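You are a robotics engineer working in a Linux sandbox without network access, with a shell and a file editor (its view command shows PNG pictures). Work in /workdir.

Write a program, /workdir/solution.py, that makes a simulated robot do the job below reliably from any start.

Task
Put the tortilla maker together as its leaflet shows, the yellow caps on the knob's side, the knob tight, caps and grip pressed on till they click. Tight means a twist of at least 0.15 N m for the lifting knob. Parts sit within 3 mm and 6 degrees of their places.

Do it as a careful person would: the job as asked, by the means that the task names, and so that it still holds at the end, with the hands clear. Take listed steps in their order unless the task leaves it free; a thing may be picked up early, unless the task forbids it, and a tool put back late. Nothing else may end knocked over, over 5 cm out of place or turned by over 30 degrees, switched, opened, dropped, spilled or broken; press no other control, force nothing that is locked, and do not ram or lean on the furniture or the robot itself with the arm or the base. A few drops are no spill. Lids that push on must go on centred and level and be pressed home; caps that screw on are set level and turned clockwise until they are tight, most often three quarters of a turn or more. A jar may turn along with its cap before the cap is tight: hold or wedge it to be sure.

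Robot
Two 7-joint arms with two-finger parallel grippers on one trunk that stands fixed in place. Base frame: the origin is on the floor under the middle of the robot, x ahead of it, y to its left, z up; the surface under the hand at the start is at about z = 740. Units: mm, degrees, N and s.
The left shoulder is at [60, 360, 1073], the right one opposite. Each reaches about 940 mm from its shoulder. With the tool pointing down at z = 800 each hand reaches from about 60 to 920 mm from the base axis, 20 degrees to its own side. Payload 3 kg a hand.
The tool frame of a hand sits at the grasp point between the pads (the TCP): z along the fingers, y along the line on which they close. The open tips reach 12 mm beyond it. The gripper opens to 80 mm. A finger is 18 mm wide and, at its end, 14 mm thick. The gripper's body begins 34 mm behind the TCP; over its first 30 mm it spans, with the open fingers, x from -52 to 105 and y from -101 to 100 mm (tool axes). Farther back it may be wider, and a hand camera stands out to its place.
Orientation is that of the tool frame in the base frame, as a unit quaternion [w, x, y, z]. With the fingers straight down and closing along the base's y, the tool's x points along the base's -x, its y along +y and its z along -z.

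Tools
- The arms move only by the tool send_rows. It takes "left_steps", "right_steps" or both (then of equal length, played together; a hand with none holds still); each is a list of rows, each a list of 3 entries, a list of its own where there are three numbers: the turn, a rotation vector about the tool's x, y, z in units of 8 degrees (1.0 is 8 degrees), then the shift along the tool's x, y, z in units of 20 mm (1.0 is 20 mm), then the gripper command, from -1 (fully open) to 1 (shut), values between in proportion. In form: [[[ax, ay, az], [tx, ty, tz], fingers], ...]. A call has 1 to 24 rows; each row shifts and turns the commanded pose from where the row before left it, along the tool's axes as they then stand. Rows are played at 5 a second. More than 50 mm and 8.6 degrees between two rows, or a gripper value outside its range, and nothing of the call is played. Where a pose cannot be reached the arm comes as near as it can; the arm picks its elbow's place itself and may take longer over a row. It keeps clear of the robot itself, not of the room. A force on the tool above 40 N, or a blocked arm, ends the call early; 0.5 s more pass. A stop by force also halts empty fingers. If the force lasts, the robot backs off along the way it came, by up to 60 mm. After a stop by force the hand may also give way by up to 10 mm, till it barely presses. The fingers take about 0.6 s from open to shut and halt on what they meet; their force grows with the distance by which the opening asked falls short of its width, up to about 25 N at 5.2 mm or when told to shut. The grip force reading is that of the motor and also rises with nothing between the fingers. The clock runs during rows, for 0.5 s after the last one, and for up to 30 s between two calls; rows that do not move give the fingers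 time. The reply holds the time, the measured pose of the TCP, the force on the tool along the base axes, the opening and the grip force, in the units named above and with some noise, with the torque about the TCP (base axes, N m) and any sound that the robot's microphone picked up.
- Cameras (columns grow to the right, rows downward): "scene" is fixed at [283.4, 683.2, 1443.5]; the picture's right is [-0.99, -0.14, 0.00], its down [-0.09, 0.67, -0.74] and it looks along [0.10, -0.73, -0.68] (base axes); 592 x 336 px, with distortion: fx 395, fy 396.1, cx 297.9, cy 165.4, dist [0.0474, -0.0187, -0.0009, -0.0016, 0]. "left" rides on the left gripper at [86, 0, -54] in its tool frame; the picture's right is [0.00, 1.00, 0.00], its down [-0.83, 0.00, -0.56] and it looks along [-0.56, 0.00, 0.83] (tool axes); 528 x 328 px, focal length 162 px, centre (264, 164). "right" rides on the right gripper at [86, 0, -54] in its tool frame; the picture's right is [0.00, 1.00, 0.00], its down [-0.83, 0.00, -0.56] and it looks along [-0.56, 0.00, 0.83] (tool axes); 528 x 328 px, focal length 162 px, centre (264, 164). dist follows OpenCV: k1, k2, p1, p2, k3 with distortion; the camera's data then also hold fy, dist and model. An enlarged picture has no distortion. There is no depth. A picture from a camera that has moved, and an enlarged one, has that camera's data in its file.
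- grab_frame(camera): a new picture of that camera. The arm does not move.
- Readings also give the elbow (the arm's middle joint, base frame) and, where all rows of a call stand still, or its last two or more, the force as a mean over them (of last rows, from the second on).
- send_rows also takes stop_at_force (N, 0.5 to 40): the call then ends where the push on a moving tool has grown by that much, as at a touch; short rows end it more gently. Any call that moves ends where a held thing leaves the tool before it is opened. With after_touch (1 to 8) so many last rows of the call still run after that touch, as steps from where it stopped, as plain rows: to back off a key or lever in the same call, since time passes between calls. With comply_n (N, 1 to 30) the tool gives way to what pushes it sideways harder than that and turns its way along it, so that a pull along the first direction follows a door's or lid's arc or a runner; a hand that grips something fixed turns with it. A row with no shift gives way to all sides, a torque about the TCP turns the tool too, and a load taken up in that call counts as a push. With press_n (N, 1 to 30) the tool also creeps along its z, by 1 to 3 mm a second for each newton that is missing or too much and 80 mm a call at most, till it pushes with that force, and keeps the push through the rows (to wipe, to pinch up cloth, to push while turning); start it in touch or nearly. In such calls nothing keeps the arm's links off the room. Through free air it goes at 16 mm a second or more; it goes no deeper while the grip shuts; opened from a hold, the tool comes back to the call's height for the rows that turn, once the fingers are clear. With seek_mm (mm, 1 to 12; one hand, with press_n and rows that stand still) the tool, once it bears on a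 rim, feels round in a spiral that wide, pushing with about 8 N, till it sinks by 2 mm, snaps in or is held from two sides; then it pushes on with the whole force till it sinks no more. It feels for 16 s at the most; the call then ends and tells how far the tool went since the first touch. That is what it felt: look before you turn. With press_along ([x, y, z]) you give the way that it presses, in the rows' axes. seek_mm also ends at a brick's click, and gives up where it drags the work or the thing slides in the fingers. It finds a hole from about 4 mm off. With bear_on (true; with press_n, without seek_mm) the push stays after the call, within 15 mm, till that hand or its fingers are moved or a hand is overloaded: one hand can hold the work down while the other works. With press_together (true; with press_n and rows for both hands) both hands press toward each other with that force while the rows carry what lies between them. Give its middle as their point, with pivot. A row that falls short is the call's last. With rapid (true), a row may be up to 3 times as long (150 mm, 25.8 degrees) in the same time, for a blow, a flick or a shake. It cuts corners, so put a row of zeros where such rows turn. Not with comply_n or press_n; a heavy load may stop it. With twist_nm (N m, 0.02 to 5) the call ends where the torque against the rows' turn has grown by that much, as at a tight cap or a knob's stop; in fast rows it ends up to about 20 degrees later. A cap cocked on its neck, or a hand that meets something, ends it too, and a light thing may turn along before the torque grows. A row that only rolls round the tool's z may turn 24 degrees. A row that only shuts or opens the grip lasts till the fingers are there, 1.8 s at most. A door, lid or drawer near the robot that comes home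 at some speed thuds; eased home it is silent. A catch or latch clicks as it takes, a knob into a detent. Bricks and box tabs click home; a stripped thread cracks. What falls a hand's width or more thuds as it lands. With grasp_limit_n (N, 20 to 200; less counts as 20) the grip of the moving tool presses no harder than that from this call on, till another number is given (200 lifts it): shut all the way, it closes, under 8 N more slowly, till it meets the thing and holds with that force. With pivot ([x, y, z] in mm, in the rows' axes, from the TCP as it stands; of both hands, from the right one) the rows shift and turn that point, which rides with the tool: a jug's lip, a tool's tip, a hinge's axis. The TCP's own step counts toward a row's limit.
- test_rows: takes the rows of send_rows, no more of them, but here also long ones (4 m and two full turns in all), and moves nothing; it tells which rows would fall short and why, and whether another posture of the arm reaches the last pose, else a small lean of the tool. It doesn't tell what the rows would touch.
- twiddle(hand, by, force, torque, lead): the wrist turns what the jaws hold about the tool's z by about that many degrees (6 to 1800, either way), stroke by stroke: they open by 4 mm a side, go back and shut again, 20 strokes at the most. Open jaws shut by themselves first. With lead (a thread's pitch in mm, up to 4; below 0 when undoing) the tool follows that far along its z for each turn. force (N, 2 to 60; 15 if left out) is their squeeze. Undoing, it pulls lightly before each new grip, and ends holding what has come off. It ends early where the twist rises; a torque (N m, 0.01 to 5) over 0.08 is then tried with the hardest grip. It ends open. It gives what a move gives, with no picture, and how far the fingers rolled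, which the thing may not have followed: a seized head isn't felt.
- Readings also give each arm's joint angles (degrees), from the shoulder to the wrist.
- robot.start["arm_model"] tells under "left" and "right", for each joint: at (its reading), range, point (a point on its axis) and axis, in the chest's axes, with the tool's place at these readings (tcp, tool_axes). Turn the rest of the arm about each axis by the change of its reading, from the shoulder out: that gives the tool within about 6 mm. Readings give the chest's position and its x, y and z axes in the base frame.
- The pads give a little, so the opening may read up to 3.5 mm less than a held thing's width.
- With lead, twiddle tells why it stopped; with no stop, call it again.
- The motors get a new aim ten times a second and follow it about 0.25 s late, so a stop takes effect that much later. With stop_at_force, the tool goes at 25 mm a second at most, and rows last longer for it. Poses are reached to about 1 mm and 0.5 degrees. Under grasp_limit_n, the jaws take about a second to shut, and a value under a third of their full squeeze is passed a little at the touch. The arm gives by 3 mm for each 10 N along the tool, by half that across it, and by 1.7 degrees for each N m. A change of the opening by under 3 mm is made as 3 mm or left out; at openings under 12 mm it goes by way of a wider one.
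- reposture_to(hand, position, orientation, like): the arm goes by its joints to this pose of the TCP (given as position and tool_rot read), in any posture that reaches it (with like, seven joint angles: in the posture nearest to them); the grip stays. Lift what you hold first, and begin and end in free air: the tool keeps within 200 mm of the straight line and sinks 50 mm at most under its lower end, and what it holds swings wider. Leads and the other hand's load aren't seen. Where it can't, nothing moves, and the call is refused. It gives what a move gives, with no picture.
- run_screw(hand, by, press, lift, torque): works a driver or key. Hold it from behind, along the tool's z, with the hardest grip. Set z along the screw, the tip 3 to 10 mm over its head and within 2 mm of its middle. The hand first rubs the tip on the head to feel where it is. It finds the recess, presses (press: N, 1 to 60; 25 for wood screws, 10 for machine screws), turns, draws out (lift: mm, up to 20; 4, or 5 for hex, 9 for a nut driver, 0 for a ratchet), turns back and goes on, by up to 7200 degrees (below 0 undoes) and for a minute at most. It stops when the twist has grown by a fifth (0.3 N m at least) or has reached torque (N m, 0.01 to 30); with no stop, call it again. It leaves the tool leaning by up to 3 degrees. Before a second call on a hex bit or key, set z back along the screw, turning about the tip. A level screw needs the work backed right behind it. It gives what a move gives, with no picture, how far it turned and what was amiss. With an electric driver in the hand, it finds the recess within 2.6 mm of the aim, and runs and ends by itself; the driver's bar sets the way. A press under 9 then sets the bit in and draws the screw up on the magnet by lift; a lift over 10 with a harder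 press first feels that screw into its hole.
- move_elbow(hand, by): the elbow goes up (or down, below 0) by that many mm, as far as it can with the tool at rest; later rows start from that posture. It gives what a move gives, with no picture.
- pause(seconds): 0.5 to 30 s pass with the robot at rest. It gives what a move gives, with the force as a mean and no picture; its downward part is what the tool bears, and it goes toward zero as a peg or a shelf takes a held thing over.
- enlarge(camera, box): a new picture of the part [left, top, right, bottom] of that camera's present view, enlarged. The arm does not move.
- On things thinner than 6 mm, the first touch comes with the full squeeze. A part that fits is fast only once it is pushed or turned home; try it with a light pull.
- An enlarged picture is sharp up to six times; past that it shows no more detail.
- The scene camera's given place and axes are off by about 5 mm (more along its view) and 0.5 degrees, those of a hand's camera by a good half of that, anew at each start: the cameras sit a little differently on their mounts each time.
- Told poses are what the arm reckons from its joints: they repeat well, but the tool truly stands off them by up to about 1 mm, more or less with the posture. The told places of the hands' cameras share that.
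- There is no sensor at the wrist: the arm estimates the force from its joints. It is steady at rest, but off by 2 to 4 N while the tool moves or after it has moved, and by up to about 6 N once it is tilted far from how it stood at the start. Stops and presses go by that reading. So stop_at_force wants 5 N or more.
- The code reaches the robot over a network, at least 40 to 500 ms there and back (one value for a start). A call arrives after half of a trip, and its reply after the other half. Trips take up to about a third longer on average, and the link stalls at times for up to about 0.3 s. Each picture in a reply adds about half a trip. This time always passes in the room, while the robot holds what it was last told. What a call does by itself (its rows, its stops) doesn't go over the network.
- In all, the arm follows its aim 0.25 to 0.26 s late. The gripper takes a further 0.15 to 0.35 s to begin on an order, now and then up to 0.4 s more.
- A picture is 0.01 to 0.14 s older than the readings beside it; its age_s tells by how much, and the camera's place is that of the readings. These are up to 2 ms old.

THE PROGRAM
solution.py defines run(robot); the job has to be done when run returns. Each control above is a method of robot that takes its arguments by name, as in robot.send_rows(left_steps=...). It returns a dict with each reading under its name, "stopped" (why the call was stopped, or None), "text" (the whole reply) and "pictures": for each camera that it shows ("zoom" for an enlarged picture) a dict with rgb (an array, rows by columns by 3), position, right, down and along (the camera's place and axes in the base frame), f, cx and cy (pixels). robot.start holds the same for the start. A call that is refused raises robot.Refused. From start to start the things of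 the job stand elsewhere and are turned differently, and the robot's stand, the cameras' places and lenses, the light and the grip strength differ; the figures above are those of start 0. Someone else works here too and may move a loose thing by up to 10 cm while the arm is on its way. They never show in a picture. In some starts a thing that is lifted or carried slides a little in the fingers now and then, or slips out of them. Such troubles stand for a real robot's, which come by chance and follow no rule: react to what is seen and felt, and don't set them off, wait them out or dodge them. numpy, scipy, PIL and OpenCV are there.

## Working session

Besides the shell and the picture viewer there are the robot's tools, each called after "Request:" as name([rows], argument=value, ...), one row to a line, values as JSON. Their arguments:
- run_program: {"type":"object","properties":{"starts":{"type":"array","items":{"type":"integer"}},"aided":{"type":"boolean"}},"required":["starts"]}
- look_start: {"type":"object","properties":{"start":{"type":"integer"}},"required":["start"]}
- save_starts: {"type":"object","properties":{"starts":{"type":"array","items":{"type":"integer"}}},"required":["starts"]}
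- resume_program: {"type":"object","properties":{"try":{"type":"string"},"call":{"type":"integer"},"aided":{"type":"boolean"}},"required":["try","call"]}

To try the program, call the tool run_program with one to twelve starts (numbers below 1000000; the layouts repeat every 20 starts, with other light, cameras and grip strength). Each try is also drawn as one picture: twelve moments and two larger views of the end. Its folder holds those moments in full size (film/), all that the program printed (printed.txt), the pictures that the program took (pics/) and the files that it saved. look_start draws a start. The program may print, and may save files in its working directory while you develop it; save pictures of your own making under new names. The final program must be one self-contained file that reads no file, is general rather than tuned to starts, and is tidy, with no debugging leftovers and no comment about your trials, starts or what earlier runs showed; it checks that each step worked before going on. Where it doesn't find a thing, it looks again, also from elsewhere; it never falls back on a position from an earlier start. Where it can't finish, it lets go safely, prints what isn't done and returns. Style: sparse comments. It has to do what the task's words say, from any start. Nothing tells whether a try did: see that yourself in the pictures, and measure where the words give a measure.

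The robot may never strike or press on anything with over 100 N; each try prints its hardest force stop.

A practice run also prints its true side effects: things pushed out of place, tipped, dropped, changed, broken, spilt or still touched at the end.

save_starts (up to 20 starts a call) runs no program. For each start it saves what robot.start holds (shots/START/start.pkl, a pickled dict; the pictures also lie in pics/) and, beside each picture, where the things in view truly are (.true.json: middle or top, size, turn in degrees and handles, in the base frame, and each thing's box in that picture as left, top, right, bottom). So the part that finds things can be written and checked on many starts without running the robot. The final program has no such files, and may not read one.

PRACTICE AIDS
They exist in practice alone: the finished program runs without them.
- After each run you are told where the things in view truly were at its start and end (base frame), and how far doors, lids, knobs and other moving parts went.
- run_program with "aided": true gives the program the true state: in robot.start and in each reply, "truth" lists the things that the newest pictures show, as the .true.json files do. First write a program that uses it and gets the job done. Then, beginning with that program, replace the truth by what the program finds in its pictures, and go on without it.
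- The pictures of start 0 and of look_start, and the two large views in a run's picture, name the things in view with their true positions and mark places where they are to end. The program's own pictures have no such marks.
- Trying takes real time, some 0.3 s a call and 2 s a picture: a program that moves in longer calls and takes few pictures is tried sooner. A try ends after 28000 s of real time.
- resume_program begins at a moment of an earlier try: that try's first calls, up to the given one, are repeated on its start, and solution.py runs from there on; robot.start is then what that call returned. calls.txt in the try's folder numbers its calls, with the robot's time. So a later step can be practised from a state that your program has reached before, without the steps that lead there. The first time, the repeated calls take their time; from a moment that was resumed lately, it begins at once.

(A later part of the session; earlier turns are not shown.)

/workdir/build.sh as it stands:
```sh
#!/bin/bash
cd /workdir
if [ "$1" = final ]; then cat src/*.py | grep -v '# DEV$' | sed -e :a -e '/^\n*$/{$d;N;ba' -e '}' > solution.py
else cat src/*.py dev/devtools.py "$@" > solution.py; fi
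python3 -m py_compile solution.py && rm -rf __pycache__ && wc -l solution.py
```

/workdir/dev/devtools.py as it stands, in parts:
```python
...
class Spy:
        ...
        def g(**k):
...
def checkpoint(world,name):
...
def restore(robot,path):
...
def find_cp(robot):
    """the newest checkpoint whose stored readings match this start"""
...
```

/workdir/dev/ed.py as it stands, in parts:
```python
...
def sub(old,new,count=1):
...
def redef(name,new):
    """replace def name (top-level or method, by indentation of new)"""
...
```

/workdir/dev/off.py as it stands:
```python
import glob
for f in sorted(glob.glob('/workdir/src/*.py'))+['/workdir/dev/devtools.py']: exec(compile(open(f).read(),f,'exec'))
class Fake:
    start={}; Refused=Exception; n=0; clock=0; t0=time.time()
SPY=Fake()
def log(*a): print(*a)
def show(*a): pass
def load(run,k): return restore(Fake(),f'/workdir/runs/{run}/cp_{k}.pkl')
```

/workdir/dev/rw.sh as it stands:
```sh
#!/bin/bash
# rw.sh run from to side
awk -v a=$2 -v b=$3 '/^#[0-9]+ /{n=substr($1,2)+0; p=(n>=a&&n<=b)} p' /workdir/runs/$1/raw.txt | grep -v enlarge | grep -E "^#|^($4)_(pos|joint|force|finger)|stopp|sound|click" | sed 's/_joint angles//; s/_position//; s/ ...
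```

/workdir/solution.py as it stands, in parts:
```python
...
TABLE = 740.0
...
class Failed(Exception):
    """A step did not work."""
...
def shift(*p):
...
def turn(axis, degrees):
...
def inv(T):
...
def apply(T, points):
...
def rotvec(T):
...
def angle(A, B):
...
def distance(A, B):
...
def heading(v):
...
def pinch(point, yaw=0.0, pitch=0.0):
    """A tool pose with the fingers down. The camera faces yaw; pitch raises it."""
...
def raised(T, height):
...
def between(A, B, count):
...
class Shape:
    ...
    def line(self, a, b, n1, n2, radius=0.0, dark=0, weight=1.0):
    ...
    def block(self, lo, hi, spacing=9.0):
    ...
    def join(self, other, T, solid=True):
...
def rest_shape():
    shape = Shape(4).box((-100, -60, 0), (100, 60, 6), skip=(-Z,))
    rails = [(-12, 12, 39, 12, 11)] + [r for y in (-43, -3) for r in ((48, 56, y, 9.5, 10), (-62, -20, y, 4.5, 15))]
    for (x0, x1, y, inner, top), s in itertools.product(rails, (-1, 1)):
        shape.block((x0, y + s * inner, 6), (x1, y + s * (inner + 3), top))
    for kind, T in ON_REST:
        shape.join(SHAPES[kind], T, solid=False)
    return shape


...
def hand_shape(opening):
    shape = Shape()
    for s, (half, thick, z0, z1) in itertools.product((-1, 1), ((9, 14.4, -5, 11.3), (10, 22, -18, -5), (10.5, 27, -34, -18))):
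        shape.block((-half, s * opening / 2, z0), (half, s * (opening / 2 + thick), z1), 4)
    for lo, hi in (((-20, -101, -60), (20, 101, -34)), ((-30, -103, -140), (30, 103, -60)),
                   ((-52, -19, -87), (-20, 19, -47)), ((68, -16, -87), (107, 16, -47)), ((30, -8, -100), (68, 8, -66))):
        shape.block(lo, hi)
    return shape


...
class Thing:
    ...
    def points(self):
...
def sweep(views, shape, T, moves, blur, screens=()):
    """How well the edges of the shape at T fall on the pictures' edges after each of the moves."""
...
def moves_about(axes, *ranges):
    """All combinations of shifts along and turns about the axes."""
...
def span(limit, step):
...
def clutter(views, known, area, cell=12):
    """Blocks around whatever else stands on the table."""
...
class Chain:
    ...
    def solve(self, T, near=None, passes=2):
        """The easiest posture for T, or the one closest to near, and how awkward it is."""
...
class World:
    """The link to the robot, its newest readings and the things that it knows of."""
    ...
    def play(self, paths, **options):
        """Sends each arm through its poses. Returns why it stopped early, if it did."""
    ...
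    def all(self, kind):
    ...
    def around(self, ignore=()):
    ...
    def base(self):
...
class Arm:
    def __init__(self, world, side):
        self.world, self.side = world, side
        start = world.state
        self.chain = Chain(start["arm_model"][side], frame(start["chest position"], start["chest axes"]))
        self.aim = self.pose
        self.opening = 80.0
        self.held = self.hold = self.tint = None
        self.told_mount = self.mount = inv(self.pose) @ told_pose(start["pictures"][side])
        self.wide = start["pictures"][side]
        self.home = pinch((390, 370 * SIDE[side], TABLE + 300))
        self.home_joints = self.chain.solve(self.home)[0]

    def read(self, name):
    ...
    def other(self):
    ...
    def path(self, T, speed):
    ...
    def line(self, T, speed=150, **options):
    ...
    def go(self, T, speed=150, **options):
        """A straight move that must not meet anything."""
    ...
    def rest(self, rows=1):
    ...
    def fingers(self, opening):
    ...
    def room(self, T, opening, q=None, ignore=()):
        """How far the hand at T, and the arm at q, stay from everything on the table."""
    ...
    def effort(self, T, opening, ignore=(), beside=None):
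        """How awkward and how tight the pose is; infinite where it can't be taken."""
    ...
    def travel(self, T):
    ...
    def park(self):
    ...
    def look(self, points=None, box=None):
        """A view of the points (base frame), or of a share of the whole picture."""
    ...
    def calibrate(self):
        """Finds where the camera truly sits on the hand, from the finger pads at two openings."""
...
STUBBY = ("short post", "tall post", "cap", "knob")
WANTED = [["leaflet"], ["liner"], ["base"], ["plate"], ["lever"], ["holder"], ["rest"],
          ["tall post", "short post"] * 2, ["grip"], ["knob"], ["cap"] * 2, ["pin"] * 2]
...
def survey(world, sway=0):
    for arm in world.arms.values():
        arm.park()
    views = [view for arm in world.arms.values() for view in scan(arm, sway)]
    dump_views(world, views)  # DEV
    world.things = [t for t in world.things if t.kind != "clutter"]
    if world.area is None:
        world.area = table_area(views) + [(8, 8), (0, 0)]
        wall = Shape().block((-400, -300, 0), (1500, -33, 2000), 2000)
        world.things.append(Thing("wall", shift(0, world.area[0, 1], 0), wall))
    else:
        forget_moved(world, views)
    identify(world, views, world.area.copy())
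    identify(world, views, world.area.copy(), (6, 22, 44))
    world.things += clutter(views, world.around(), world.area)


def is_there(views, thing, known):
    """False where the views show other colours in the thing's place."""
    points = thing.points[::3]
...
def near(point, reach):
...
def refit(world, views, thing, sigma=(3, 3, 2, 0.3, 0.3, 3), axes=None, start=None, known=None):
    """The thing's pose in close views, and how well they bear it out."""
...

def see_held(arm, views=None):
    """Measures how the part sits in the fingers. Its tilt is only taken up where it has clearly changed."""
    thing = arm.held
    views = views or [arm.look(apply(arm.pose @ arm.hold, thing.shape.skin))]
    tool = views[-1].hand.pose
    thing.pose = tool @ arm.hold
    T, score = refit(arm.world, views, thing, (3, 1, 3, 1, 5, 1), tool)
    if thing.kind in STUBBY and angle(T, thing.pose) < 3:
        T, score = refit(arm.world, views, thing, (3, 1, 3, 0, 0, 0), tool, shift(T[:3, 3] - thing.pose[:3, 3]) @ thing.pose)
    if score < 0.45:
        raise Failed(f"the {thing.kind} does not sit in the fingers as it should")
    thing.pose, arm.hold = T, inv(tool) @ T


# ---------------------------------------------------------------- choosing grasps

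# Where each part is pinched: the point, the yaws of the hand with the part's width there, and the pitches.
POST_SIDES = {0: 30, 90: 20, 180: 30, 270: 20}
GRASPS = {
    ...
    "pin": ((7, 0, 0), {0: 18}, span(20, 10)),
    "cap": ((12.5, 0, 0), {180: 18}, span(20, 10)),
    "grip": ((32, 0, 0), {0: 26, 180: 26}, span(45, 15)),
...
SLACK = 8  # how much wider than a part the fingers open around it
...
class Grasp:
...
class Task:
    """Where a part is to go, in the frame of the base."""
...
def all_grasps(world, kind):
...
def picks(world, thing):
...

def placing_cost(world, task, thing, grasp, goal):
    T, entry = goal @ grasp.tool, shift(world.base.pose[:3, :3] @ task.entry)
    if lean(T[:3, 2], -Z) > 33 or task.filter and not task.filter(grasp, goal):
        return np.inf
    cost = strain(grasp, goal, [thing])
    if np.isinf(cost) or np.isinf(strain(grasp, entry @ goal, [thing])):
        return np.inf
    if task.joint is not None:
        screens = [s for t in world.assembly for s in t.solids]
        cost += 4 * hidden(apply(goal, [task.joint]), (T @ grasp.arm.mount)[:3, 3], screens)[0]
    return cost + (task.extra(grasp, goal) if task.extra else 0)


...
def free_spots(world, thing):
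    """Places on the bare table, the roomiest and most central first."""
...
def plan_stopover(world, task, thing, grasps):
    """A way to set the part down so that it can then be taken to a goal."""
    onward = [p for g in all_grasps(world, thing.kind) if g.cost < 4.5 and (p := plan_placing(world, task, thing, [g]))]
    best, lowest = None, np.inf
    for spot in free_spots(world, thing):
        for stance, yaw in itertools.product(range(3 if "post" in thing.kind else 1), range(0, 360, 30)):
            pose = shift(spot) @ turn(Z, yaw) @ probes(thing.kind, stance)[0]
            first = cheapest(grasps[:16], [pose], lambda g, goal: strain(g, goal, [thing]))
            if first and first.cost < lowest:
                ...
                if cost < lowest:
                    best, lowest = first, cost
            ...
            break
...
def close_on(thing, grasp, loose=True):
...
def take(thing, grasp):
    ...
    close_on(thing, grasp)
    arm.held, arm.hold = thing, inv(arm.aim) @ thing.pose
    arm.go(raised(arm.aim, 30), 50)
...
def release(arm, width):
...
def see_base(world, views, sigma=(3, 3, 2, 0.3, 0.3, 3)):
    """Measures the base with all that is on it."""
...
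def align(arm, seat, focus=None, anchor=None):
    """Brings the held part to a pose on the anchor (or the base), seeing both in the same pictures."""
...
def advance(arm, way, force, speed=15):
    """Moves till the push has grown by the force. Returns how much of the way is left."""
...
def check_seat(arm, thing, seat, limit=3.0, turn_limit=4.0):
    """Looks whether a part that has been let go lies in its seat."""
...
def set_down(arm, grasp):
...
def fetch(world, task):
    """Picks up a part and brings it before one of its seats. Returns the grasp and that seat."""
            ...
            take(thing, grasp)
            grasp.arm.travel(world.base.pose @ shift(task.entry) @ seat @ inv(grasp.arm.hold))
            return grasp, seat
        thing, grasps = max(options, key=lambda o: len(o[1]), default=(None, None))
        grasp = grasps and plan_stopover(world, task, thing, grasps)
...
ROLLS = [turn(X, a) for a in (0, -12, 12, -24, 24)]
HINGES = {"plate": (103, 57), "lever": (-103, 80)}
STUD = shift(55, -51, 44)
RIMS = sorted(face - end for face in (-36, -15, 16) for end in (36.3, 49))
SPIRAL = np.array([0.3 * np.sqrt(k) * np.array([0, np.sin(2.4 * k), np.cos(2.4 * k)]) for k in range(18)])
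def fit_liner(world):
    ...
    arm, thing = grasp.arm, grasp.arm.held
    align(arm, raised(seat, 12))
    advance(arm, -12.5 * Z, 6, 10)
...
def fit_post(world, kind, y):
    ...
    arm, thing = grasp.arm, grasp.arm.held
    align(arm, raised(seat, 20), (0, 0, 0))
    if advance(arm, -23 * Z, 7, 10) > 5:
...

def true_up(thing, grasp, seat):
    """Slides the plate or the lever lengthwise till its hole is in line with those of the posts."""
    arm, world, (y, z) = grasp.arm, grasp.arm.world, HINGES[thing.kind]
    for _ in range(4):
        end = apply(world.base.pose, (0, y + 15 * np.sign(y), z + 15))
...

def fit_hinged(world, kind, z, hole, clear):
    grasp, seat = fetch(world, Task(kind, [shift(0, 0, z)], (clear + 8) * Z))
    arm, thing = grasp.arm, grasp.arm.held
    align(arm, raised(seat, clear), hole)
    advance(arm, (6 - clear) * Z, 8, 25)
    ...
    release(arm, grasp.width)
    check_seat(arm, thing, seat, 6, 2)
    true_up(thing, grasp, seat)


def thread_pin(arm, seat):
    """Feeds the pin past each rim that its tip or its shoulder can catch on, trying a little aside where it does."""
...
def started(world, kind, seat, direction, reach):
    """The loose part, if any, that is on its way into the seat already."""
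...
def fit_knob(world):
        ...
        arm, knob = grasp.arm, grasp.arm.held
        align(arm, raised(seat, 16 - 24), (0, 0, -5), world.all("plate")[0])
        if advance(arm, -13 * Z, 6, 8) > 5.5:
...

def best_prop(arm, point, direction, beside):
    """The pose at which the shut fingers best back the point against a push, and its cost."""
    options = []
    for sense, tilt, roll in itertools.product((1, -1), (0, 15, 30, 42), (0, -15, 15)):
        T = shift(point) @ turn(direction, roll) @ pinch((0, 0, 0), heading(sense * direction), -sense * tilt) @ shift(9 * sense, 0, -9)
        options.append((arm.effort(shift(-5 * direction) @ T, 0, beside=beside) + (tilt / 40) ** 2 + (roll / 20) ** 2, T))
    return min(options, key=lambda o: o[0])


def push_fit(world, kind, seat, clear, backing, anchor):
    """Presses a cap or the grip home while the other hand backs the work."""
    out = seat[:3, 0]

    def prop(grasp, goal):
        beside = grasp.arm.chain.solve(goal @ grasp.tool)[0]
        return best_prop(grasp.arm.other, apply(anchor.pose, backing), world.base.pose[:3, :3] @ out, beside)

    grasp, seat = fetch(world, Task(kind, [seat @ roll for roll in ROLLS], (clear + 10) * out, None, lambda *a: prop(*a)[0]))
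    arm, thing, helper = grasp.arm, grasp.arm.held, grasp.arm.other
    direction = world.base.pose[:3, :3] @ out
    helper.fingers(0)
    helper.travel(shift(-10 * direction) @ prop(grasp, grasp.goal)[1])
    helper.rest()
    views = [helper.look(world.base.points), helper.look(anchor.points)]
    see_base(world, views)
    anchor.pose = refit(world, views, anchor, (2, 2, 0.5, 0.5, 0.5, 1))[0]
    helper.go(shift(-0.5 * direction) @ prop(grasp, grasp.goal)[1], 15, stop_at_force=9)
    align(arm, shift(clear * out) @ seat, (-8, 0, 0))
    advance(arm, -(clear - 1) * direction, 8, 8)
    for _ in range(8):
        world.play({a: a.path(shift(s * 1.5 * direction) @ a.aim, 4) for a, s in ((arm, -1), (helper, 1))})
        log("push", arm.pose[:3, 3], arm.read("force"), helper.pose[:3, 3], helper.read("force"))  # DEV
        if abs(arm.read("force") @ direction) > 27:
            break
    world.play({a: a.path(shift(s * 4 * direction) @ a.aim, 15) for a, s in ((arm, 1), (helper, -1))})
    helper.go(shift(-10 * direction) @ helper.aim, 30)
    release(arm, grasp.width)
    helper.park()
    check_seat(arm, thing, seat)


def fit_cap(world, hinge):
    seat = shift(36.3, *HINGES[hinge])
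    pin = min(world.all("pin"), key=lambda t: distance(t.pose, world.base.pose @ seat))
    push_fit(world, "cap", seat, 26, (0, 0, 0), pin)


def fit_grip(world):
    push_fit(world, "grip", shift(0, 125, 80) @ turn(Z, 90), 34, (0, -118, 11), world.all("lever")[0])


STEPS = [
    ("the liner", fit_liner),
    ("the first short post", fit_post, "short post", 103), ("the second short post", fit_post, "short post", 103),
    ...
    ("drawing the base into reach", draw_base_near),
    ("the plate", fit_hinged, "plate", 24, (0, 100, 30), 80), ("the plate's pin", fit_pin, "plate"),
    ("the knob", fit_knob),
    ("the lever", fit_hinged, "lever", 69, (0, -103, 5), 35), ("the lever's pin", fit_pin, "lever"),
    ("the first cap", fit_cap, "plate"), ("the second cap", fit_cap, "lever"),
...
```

View /workdir/view/a.png

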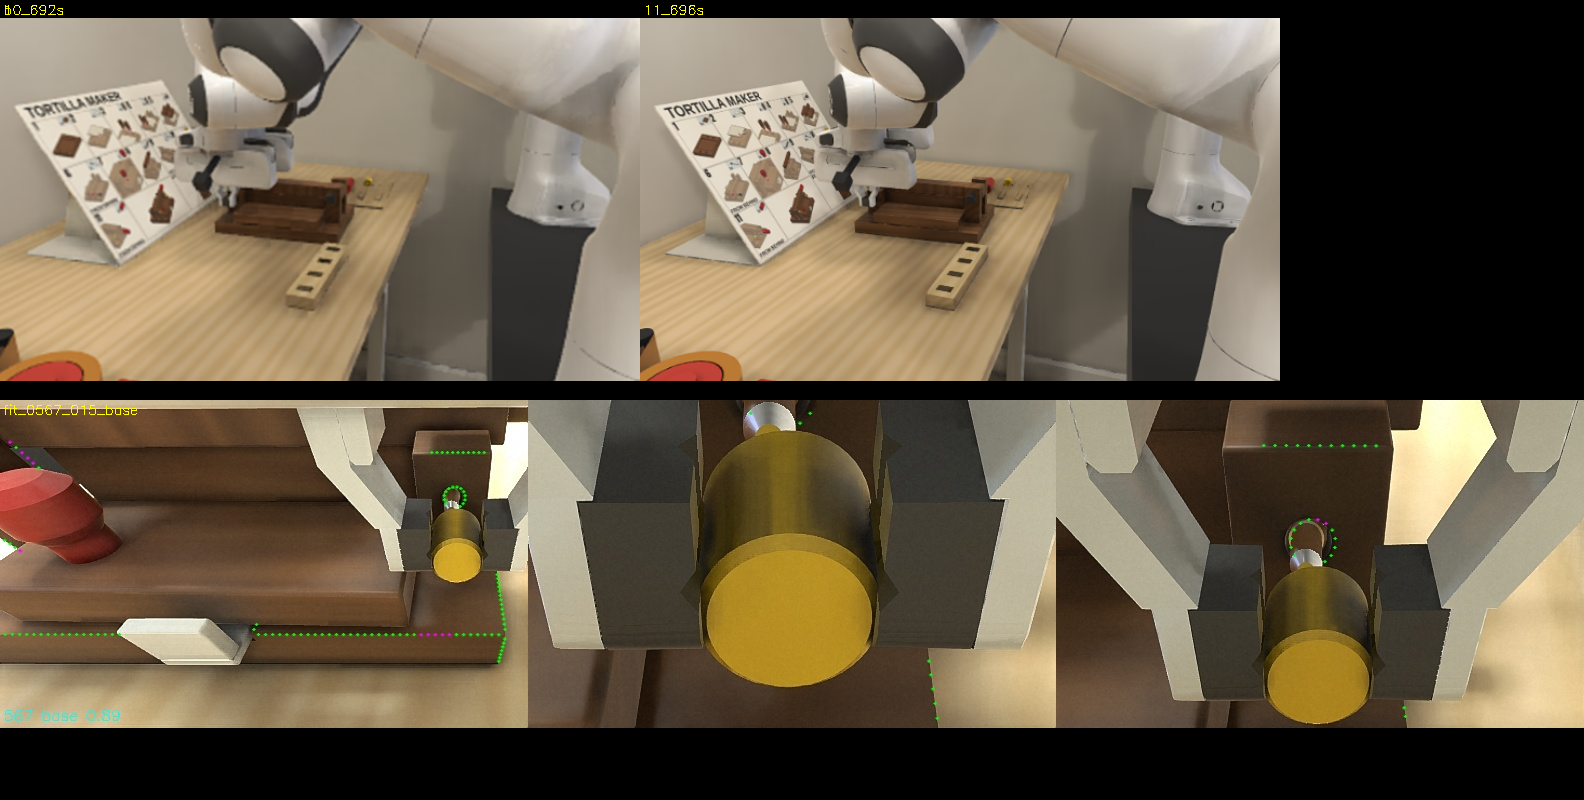

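```bash
cd /workdir/dev
python3 - <<'E'
from ed import *
sub("((48, 56, y, 9.5, 10), (-62, -20, y, 4.5, 15))","((48, 56, y, 9.5, 12), (-62, -20, y, 4.5, 15))")
sub('"cap": ((12.5, 0, 0), {180: 18}','"cap": ((12.5, 0, 1.3), {180: 18}')
sub('''    for s, (half, thick, z0, z1) in itertools.product((-1, 1), ((9, 14.4, -5, 11.3), (10, 22, -18, -5), (10.5, 27, -34, -18))):
        shape.block((-half, s * opening / 2, z0), (half, s * (opening / 2 + thick), z1), 4)''',
'''    finger = ((9, 0, 14.4, -5, 11.3), (10, 7, 22, -18, -5), (10.5, 12, 27, -34, -18))
    for s, (half, inner, outer, z0, z1) in itertools.product((-1, 1), finger):
        shape.block((-half, s * (opening / 2 + inner), z0), (half, s * (opening / 2 + outer), z1), 4)''')
sub("self.held = self.hold = self.tint = None","self.held = self.hold = self.entry = self.tint = None")
redef('see_held','''def see_held(arm, views=None):
    """Measures how the part sits in the fingers. Its tilt is only taken up where it has clearly changed."""
    world, thing, freedom = arm.world, arm.held, (3, 1, 3, 1, 5, 1)
    views = views or [arm.look(apply(arm.pose @ arm.hold, thing.shape.skin))]
    tool = views[-1].hand.pose
    thing.pose = tool @ arm.hold
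    T, score = refit(world, views, thing, freedom, tool)
    if score < 0.7:
        wide = views + [arm.look(np.vstack([near(point, 25) for point in thing.points[::9]]))]
        moves = moves_about(tool, span(14, 2), 0, span(14, 2), 0, span(60, 3), 0)
        best = moves[np.argsort(-sweep(wide, thing.shape, thing.pose, moves, 1))[:3]]
        T, score = max([(T, score)] + [refit(world, wide, thing, freedom, tool, move @ thing.pose) for move in best], key=lambda r: r[1])
    if score < 0.45:
        raise Failed(f"the {thing.kind} does not sit in the fingers as it should")
    if thing.kind in STUBBY and angle(T, thing.pose) < 3:
        T = refit(world, views, thing, (3, 1, 3, 0, 0, 0), tool, shift(T[:3, 3] - thing.pose[:3, 3]) @ thing.pose)[0]
    thing.pose, arm.hold = T, inv(tool) @ T
''')
redef('align','''def align(arm, seat, gap, focus=None, anchor=None):
    """Brings the held part to the gap before its seat, seeing both in the same pictures.

    anchor is the mating part, a point on it, and where that point belongs on the base."""
    world, thing = arm.world, arm.held
    for _ in range(5):
        arm.rest()
        thing.pose = arm.pose @ arm.hold
        close = [] if focus is None else [near(apply(thing.pose, focus), 26)]
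        views = [arm.look(points) for points in [world.base.points, thing.points] + close]
        see_held(arm, views[1:])
        see_base(world, views)
        goal = world.base.pose @ seat @ inv(arm.hold)
        if anchor:
            mate, point, place = anchor
            seen = refit(world, views, mate, (1, 1, 0, 0, 0, 0.3))[0]
            goal = shift(apply(seen, point) - apply(world.base.pose, place)) @ goal
            log("anchor", apply(inv(world.base.pose) @ seen, point) - place)  # DEV
        if arm.room(goal, arm.gap) < -0.5 or arm.chain.solve(goal, passes=1)[0] is None:
            raise Failed(f"the {thing.kind} has slid too far in the fingers")
        T = shift(world.base.pose[:3, :3] @ gap) @ goal
        settled = distance(T, arm.aim) < 1.3 and angle(T, arm.aim) < 1
        log("align", thing.kind, "daim", T[:3, 3] - arm.aim[:3, 3], angle(T, arm.aim), "hold", arm.hold[:3, 3], "base", world.base.pose[:3, 3], rotvec(world.base.pose))  # DEV
        arm.go(T, 30, stop_at_force=10)
        if settled:
            return
    raise Failed(f"the {thing.kind} does not hold still")
''')
sub("align(arm, raised(seat, 12))","align(arm, seat, 12 * Z)")
sub("align(arm, raised(seat, 20), (0, 0, 0))","align(arm, seat, 20 * Z, (0, 0, 0))")
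sub("align(arm, raised(seat, clear), hole)","align(arm, seat, clear * Z, hole)")
sub('align(arm, raised(seat, 16 - 24), (0, 0, -5), world.all("plate")[0])','align(arm, seat, 16 * Z, (0, 0, -5), (world.all("plate")[0], (55, -51, 31), (55, -51, 55)))')
sub('''    check_seat(arm, thing, seat, 6, 2)
    true_up(thing, grasp, seat)
''','''    check_seat(arm, thing, seat, 6, 2)
''')
sub('''def true_up(thing, grasp, seat):
    """Slides the plate or the lever lengthwise till its hole is in line with those of the posts."""
    arm, world, (y, z) = grasp.arm, grasp.arm.world, HINGES[thing.kind]
''','''def true_up(world, thing):
    """Slides the plate or the lever lengthwise till its hole is in line with those of the posts."""
    grasp, (y, z), seat = easiest(world, thing), HINGES[thing.kind], shift(LEVELS[thing.kind] * Z)
    arm = grasp.arm
    arm.other.park()
''')
sub('''def fit_hinged(world, kind, z, hole, clear):
    grasp, seat = fetch(world, Task(kind, [shift(0, 0, z)]''','''def fit_hinged(world, kind, hole, clear):
    grasp, seat = fetch(world, Task(kind, [shift(LEVELS[kind] * Z)]''')
sub('fit_hinged, "plate", 24,','fit_hinged, "plate",'); sub('fit_hinged, "lever", 69,','fit_hinged, "lever",')
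sub('''STUD = shift''','''LEVELS = {"plate": 24, "lever": 69}
STUD = shift''')
sub('''def placing_cost(''','''def easiest(world, thing):
    """The best grasp on a part that stays where it is; a hand that is near it is preferred."""
    grasps = picks(world, thing)
    if not grasps:
        raise Failed(f"no way to take hold of the {thing.kind}")
    return min(grasps, key=lambda g: g.cost + distance(g.arm.aim, thing.pose) / 100)


def placing_cost(''')
redef('fit_pin','''def nearest(world, point):
    """The fitted part that is closest to a point of the base."""
    return min((t for t in world.assembly if t.seated), key=lambda t: np.linalg.norm(t.middle - apply(world.base.pose, point)))


def post_anchor(world, side, y, z):
    post, hole = nearest(world, (26 * side, y, 45)), np.array([36 * side, y, z])
    return post, apply(inv(post.pose) @ world.base.pose, hole), hole


def fit_pin(world, hinge):
    y, z = HINGES[hinge]
    seat = shift(-54, y, z)
    if pin := started(world, "pin", seat, -X, 72):
        grasp = easiest(world, pin)
        close_on(pin, grasp, loose=False)
        grasp.arm.hold = inv(grasp.arm.aim) @ pin.pose
    else:
        true_up(world, world.all(hinge)[0])
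        grasp, seat = fetch(world, Task("pin", [seat @ roll for roll in ROLLS], -100 * X))
        pin = grasp.arm.held
        align(grasp.arm, seat, -93 * X, (103, 0, 0), post_anchor(world, -1, y, z))
    thread_pin(grasp.arm, pin, seat)
    release(grasp.arm, grasp.width)
    check_seat(grasp.arm, pin, seat)
''')
redef('thread_pin','''def thread_pin(arm, pin, seat):
    """Feeds the pin past each rim that its tip or its shoulder can catch on, trying a little aside where it does."""
    world = arm.world
    offset = (inv(world.base.pose) @ arm.aim @ arm.hold)[:3, 3] - seat[:3, 3]
    out, centre = offset[0], offset * (0, 1, 1)

    def feed(out, aside):
        arm.line(world.base.pose @ shift(out * X + aside) @ seat @ inv(arm.hold), 10, stop_at_force=6)
        f, st, b = arm.read("force"), bool(world.state["stopped"]), world.base.pose  # DEV
        pin.pose = arm.pose @ arm.hold
        see_base(world, [arm.look(world.base.points)], (3, 3, 0, 0, 0, 3))
        rel = inv(world.base.pose @ shift(seat[:3, 3])) @ pin.pose  # DEV
        log("feed", out, aside[1:], "head", rel[:3, 3], "F", f @ b[:3, :3], st, "base", apply(inv(b) @ world.base.pose, seat[:3, 3]) - seat[:3, 3], angle(b, world.base.pose))  # DEV
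        return (inv(world.base.pose) @ pin.pose)[0, 3] - seat[0, 3]

    for rim in RIMS:
        for k, aside in enumerate(centre + SPIRAL):
            if k:
                feed(out - 2.5, aside)
            if out < rim + 5:
                out = feed(rim + 5, aside)
            if out > rim + 2:
                centre = 0.7 * aside
                break
        else:
            raise Failed("the pin does not go through")
''')
sub("RIMS = sorted(face - end for face in (-36, -15, 16) for end in (36.3, 49))","RIMS = sorted(face - end for face in (-36, -15, 16) for end in (36.3, 49)) + [-4.3]")
redef('best_prop','''def best_prop(arm, point, direction, beside):
    """The cost of pushing on a point with the shut fingers, and the pose for it."""
    options = []
    for sense, tilt, roll in itertools.product((1, -1), (0, 15, 30, 42), (0, -15, 15)):
        T = shift(point) @ turn(direction, roll) @ pinch((0, 0, 0), heading(sense * direction), -sense * tilt) @ shift(9 * sense, 0, -9)
        options.append((arm.effort(shift(-5 * direction) @ T, 0, beside=beside) + ((tilt - 15) / 15) ** 2 + (roll / 20) ** 2, T))
    return min(options, key=lambda o: o[0])


def prop(arm, thing, point, direction):
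    """Sets the shut fingers against a point of a part."""
    world = arm.world

    def pose():
        cost, T = best_prop(arm, apply(thing.pose, point), direction, arm.other.read("joint angles"))
        if np.isinf(cost):
            raise Failed(f"no way to push on the {thing.kind}")
        return T

    arm.fingers(0)
    arm.travel(shift(-12 * direction) @ pose())
    arm.rest()
    views = [arm.look(world.base.points), arm.look(thing.points)]
    T, score = refit(world, views, thing, (2, 2, 0, 0, 0, 0.5))
    if score > 0.6:
        thing.pose = T
    arm.go(shift(-6 * direction) @ pose(), 20, stop_at_force=9)
    advance(arm, 6 * direction, 6, 8)


def squeeze(arm, direction, way):
    """Presses both hands toward each other, by the way at most. Returns whether that clicked."""
    world, helper = arm.world, arm.other
    place = lambda hand: hand.pose[:3, 3] @ direction
    middle, apart, world.heard = place(helper), place(helper) - place(arm), ""
    for _ in range(20):
        drift = np.clip((place(helper) - middle) / 2, -1.5, 1.5)
        world.play({hand: hand.path(shift((step - drift) * direction) @ hand.aim, 1000) * 2 for hand, step in ((arm, 1.5), (helper, -1.5))})
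        force = (helper.read("force") - arm.read("force")) @ direction / 2
        log("squeeze", force, apart - place(helper) + place(arm), "of", way, "drift", place(helper) - middle, arm.read("force"), helper.read("force"))  # DEV
        if "click" in world.heard or force > 31 or place(helper) - place(arm) < apart - way or world.state["stopped"]:
            break
    world.play({hand: between(hand.aim, hand.pose, 5) for hand in (arm, helper)})
    return "click" in world.heard


def withdraw(arm, direction):
    arm.go(shift(-8 * direction) @ arm.aim, 30)
    arm.go(raised(shift(-12 * direction) @ arm.aim, 45), 80)
''')
redef('push_fit','''def push_fit(world, kind, seat, anchor, mate, back):
    """Slides a cap or the grip onto its mate and presses it home, while the other hand backs the mate."""
    length, depth = PUSH_FITS[kind]
    out = seat[:3, 0]
    inward = -world.base.pose[:3, :3] @ out
    missing = lambda: ((inv(world.base.pose) @ thing.pose)[:3, 3] - seat[:3, 3]) @ out

    def backing(arm, T):
        q = arm.chain.solve(T)[0]
        return np.inf if q is None else best_prop(arm.other, apply(mate.pose, back), -inward, q)[0]

    if thing := started(world, kind, seat, out, depth):
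        pushes = {arm: best_prop(arm, apply(thing.pose, length * X), inward, None) for arm in world.arms.values()}
        arm, clicked = min(pushes, key=lambda a: pushes[a][0] + backing(a, pushes[a][1])), False
        prop(arm.other, mate, back, -inward)
    else:
        task = Task(kind, [seat @ roll for roll in ROLLS], (depth + 20) * out, extra=lambda g, goal: backing(g.arm, goal @ g.tool))
        grasp, seat = fetch(world, task)
        arm, thing = grasp.arm, grasp.arm.held
        prop(arm.other, mate, back, -inward)
        align(arm, seat, (depth + 12) * out, (-8, 0, 0), anchor)
        slide_on(arm, inward, depth)
        thing.pose, arm.held = arm.pose @ arm.hold, None
        clicked = squeeze(arm, inward, missing() + 4)
        release(arm, grasp.width)
    if not clicked:
        prop(arm, thing, length * X, inward)
        clicked = squeeze(arm, inward, missing() + 6)
        withdraw(arm, inward)
    withdraw(arm.other, -inward)
    arm.other.park()
    if not clicked:
        raise Failed(f"the {kind} did not click")
    thing.pose = world.base.pose @ seat
    check_seat(arm, thing, seat)


def slide_on(arm, inward, depth):
    """From 12 mm before the mate's end, slides the held part over it, trying a little aside where it catches."""
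    home, axes = shift((depth + 12) * inward) @ arm.aim, (arm.aim @ arm.hold)[:3, :3]
    for aside in 1.8 * SPIRAL:
        arm.go(shift(axes @ aside - (depth + 3) * inward) @ home, 15)
        if advance(arm, (depth - 1) * inward, 7, 8) < depth / 2 - 3:
            return
    raise Failed(f"the {arm.held.kind} does not go on")
''')
sub('''STUD = shift''','''PUSH_FITS = {"cap": (17.7, 12.7), "grip": (60, 24)}  # length, and depth of the hole
STUD = shift''')
redef('fit_cap','''def fit_cap(world, hinge):
    y, z = HINGES[hinge]
    push_fit(world, "cap", shift(36.3, y, z), post_anchor(world, 1, y, z), nearest(world, (-3, y, z)), (0, 0, 0))
''')
redef('fit_grip','''def fit_grip(world):
    lever = world.all("lever")[0]
    push_fit(world, "grip", shift(0, 125, 80) @ turn(Z, 90), (lever, (0, 149, 11), (0, 149, 80)), lever, (0, -118, 11))
''')
sub('''            grasp.arm.travel(world.base.pose @ shift(task.entry) @ seat @ inv(grasp.arm.hold))
''','''            grasp.arm.travel(world.base.pose @ shift(task.entry) @ seat @ inv(grasp.arm.hold))
            grasp.arm.entry = grasp.arm.aim
''')
sub("arm.held, arm.hold = thing, inv(arm.aim) @ thing.pose","arm.held, arm.hold, arm.entry = thing, inv(arm.aim) @ thing.pose, None")
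sub("onward = [p for g in all_grasps(world, thing.kind) if g.cost < 4.5 and","onward = [p for g in all_grasps(world, thing.kind) if task and g.cost < 4.5 and")
redef('recover','''def put_away(arm):
    """Draws a held part back from the work and lays it on the table."""
    world, thing = arm.world, arm.held
    if arm.entry is not None and arm.line(arm.entry, 15, stop_at_force=7):
        return release(arm, arm.gap)
    grasp = plan_stopover(world, None, thing, [Grasp(arm, inv(arm.hold), arm.gap, 0)])
    try:
        if grasp:
            return set_down(arm, grasp)
    except Failed:
        if not arm.held:
            raise
    size = np.linalg.norm(thing.shape.hi - thing.shape.lo)
    for spot in free_spots(world, thing)[:1]:
        arm.travel(shift(spot + (size + 20) * Z - arm.aim[:3, 3]) @ arm.aim)
    advance(arm, (TABLE + 14 - arm.aim[2, 3]) * Z, 6, 15)
    return release(arm, arm.gap)


def clear_hands(world):
    """Frees both hands and takes them away from the work."""
    for arm in sorted(world.arms.values(), key=lambda a: a.held is not None):
        arm.line(arm.pose, 30)
        if not arm.held and arm.room(arm.pose, arm.gap) < 14:
            release(arm, arm.gap if arm.opening == 0 and arm.gap > 3 else arm.opening - SLACK)
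    for arm in sorted(world.arms.values(), key=lambda a: a.held is not None):
        if arm.held:
            put_away(arm)
        arm.park()


def prepare(world):
    for arm in world.arms.values():
        arm.park()
        arm.calibrate()


def persist(world, step, *arguments):
    """Tries a step several times, clearing the hands and looking over the table anew in between."""
    for attempt in range(TRIES):
        try:
            if attempt:
                clear_hands(world)
                survey(world, SWAYS[attempt % len(SWAYS)])
            return step(world, *arguments)
        except (Failed, world.robot.Refused) as error:
            trouble = error
            failed(world, error, attempt)  # DEV
    raise Failed(str(trouble))


def run(robot):
    world, todo = World(robot), list(STEPS)
    world, todo = dev_start(robot)  # DEV
    try:
        while todo:
            checkpoint(world, len(STEPS) - len(todo))  # DEV
            persist(world, *todo[0][1:])
            todo.pop(0)
    except Failed as error:
        print(f"Stopped, because {error}. Not done: {', '.join(step[0] for step in todo)}.")
    for _ in range(3):
        try:
            return clear_hands(world)
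        except (Failed, robot.Refused) as error:
            print(f"The hands are not clear yet: {error}.")
''')
sub('''STEPS = [
''','''def get_ready(world):
    for arm in world.arms.values():
        arm.park()
        arm.calibrate()
    survey(world)


TRIES = 6
SWAYS = (0, 30, -25)
STEPS = [
    ("finding the parts", get_ready),
''')
sub('''def prepare(world):
    for arm in world.arms.values():
        arm.park()
        arm.calibrate()


''','')
sub('''    world.things += clutter(views, world.around(), world.area)
''','''    world.things += clutter(views, world.around(), world.area)
    missing = [kind for group in WANTED[1:] for kind in group if len(world.all(kind)) < group.count(kind)]
    if missing:
        raise Failed(f"the {missing[0]} is nowhere to be seen")
''')
E
cat >> devtools.py <<'E'
class Halt(Exception): pass
def failed(world,e,attempt):
    log('FAILED',repr(e)[:150],'\n  '+traceback.format_exc().replace('\n','\n  ')); print(SPY.n,str(e)[:60])
    if STOP and not any(k in str(e) for k in ('moved','slipped','differently')): raise Halt()
def dev_start(robot):
    robot=Spy(robot); r=find_cp(robot)
    if not r: return World(robot),list(STEPS)
    return restore(robot,f'/workdir/runs/{r[0]}/cp_{r[1]}.pkl'),list(STEPS[r[1]+(r[0]<'021'):])
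E
cat > x_a.py <<'E'
STOP=True
WANT=eval(open('/workdir/dev/want.txt').read())
_run=run
def run(robot):
    try: _run(robot)
    except Halt: pass
    except Exception as e:
        log(traceback.format_exc()); print('CRASH',repr(e)[:100])
E
cd ..; ./build.sh dev/x_a.py; python3 -m pyflakes solution.py 2>&1 | head
```

```text
2004 solution.py
python3.13: No module named pyflakes
```

Request:
resume_program(try="019_start13", call=530)

```text
start 13: the program crashed; ended at 633 s after 0 calls; force stops 0; side effects: none; picture: runs/021_start13/film.png
truly, at the start (base frame, mm): tortilla maker base middle [570.0, -109.0, 752.0], turned -86.0 degrees; press liner middle [672.0, -357.0, 751.0], turned -173.0 degrees; short press post middle [396.0, -201.0, 773.0], turned 90.0 degrees; short press post middle [363.0, 20.0, 773.0], turned 53.0 degrees; tall press post middle [370.0, 88.0, 785.0], turned 15.0 degrees; tall press post middle [454.0, 257.0, 785.0], turned 114.0 degrees; pressing plate middle [643.0, 108.0, 762.0], turned -90.0 degrees; press lever middle [635.0, 269.0, 751.0], turned -102.0 degrees; hinge pin middle [420.0, -311.0, 755.0], turned 4.0 degrees; hinge pin middle [460.0, -308.0, 755.0], turned 4.0 degrees; lifting knob middle [472.0, -515.0, 754.0], turned 169.0 degrees; pin cap middle [425.0, -401.0, 755.0], turned 4.0 degrees; pin cap middle [465.0, -399.0, 755.0], turned 4.0 degrees; lever grip middle [503.0, -344.0, 759.0], turned 4.0 degrees; post holder middle [430.0, 97.0, 750.0], turned -90.0 degrees; pin rest middle [464.0, -347.0, 747.0], turned -86.0 degrees
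truly, at the end (base frame, mm): tortilla maker base middle [570.0, -109.0, 752.0], turned -86.0 degrees; short press post middle [670.0, -76.0, 781.0], turned -86.0 degrees; tall press post middle [468.0, -143.0, 794.0], turned -86.0 degrees; tall press post middle [465.0, -90.0, 793.0], turned 94.0 degrees; pressing plate middle [584.0, -108.0, 786.0], turned -87.0 degrees; press lever middle [585.0, -111.0, 820.0], turned -86.0 degrees; hinge pin middle [672.0, -98.0, 797.0], turned -2.0 degrees; hinge pin middle [467.0, -113.0, 820.0], turned -170.0 degrees; pin cap middle [425.0, -402.0, 755.0], turned 4.0 degrees; pin cap middle [465.0, -399.0, 755.0], turned 4.0 degrees; lever grip middle [503.0, -344.0, 759.0], turned 4.0 degrees; post holder middle [430.0, 97.0, 750.0], turned -90.0 degrees; pin rest middle [464.0, -347.0, 747.0], turned -86.0 degrees; red tape gun middle [555.0, 467.0, 769.0], turned 5.0 degrees; tortilla maker leaflet middle [874.0, -38.0, 873.0], turned -86.0 degrees; brown carton right bottom flap middle [430.0, 650.0, 744.0], turned to -0.0 degrees (shut 90.0, open 0.0)
truly, parts that move: brown carton right bottom flap turns from 90 (shut) to 0 (open) degrees: -0 at the start, -0 to -0 on the way, -0 at the end
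Traceback (most recent call last):
  File "solution.py", line 2001, in run
    try: _run(robot)
         ~~~~^^^^^^^
  File "solution.py", line 1899, in run
    world, todo = World(robot), list(STEPS)
                  ~~~~~^^^^^^^
  File "solution.py", line 830, in __init__
    self.arms = {side: Arm(self, side) for side in HANDS}
                       ~~~^^^^^^^^^^^^
  File "solution.py", line 889, in __init__
    self.told_mount = self.mount = inv(self.pose) @ told_pose(start["pictures"][side])
                                                              ~~~~~~~~~~~~~~~~~^^^^^^
KeyError: 'left'

During handling of the above exception, another exception occurred:

Traceback (most recent call last):
  File "solution.py", line 2004, in run
    log(traceback.format_exc()); print('CRASH',repr(e)[:100])
    ~~~^^^^^^^^^^^^^^^^^^^^^^^^
  File "solution.py", line 1937, in log
    with open('log.txt','a') as o: o.write(f'[{SPY.n} {SPY.clock:.0f}s r{time.time()-SPY.t0:.0f}] '+' '.join(f'{x:.2f}' if isinstance(x,float) else str(x) for x in a)+'\n')
                                               ^^^
NameError: name 'SPY' is not defined. Did you mean: 'Spy'?
```

```bash
cd /workdir && grep -v -E "align lever|^  |^$" runs/021_start13/log.txt | cut -c1-160 | tail -n 100
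```

```text
(no output)
```

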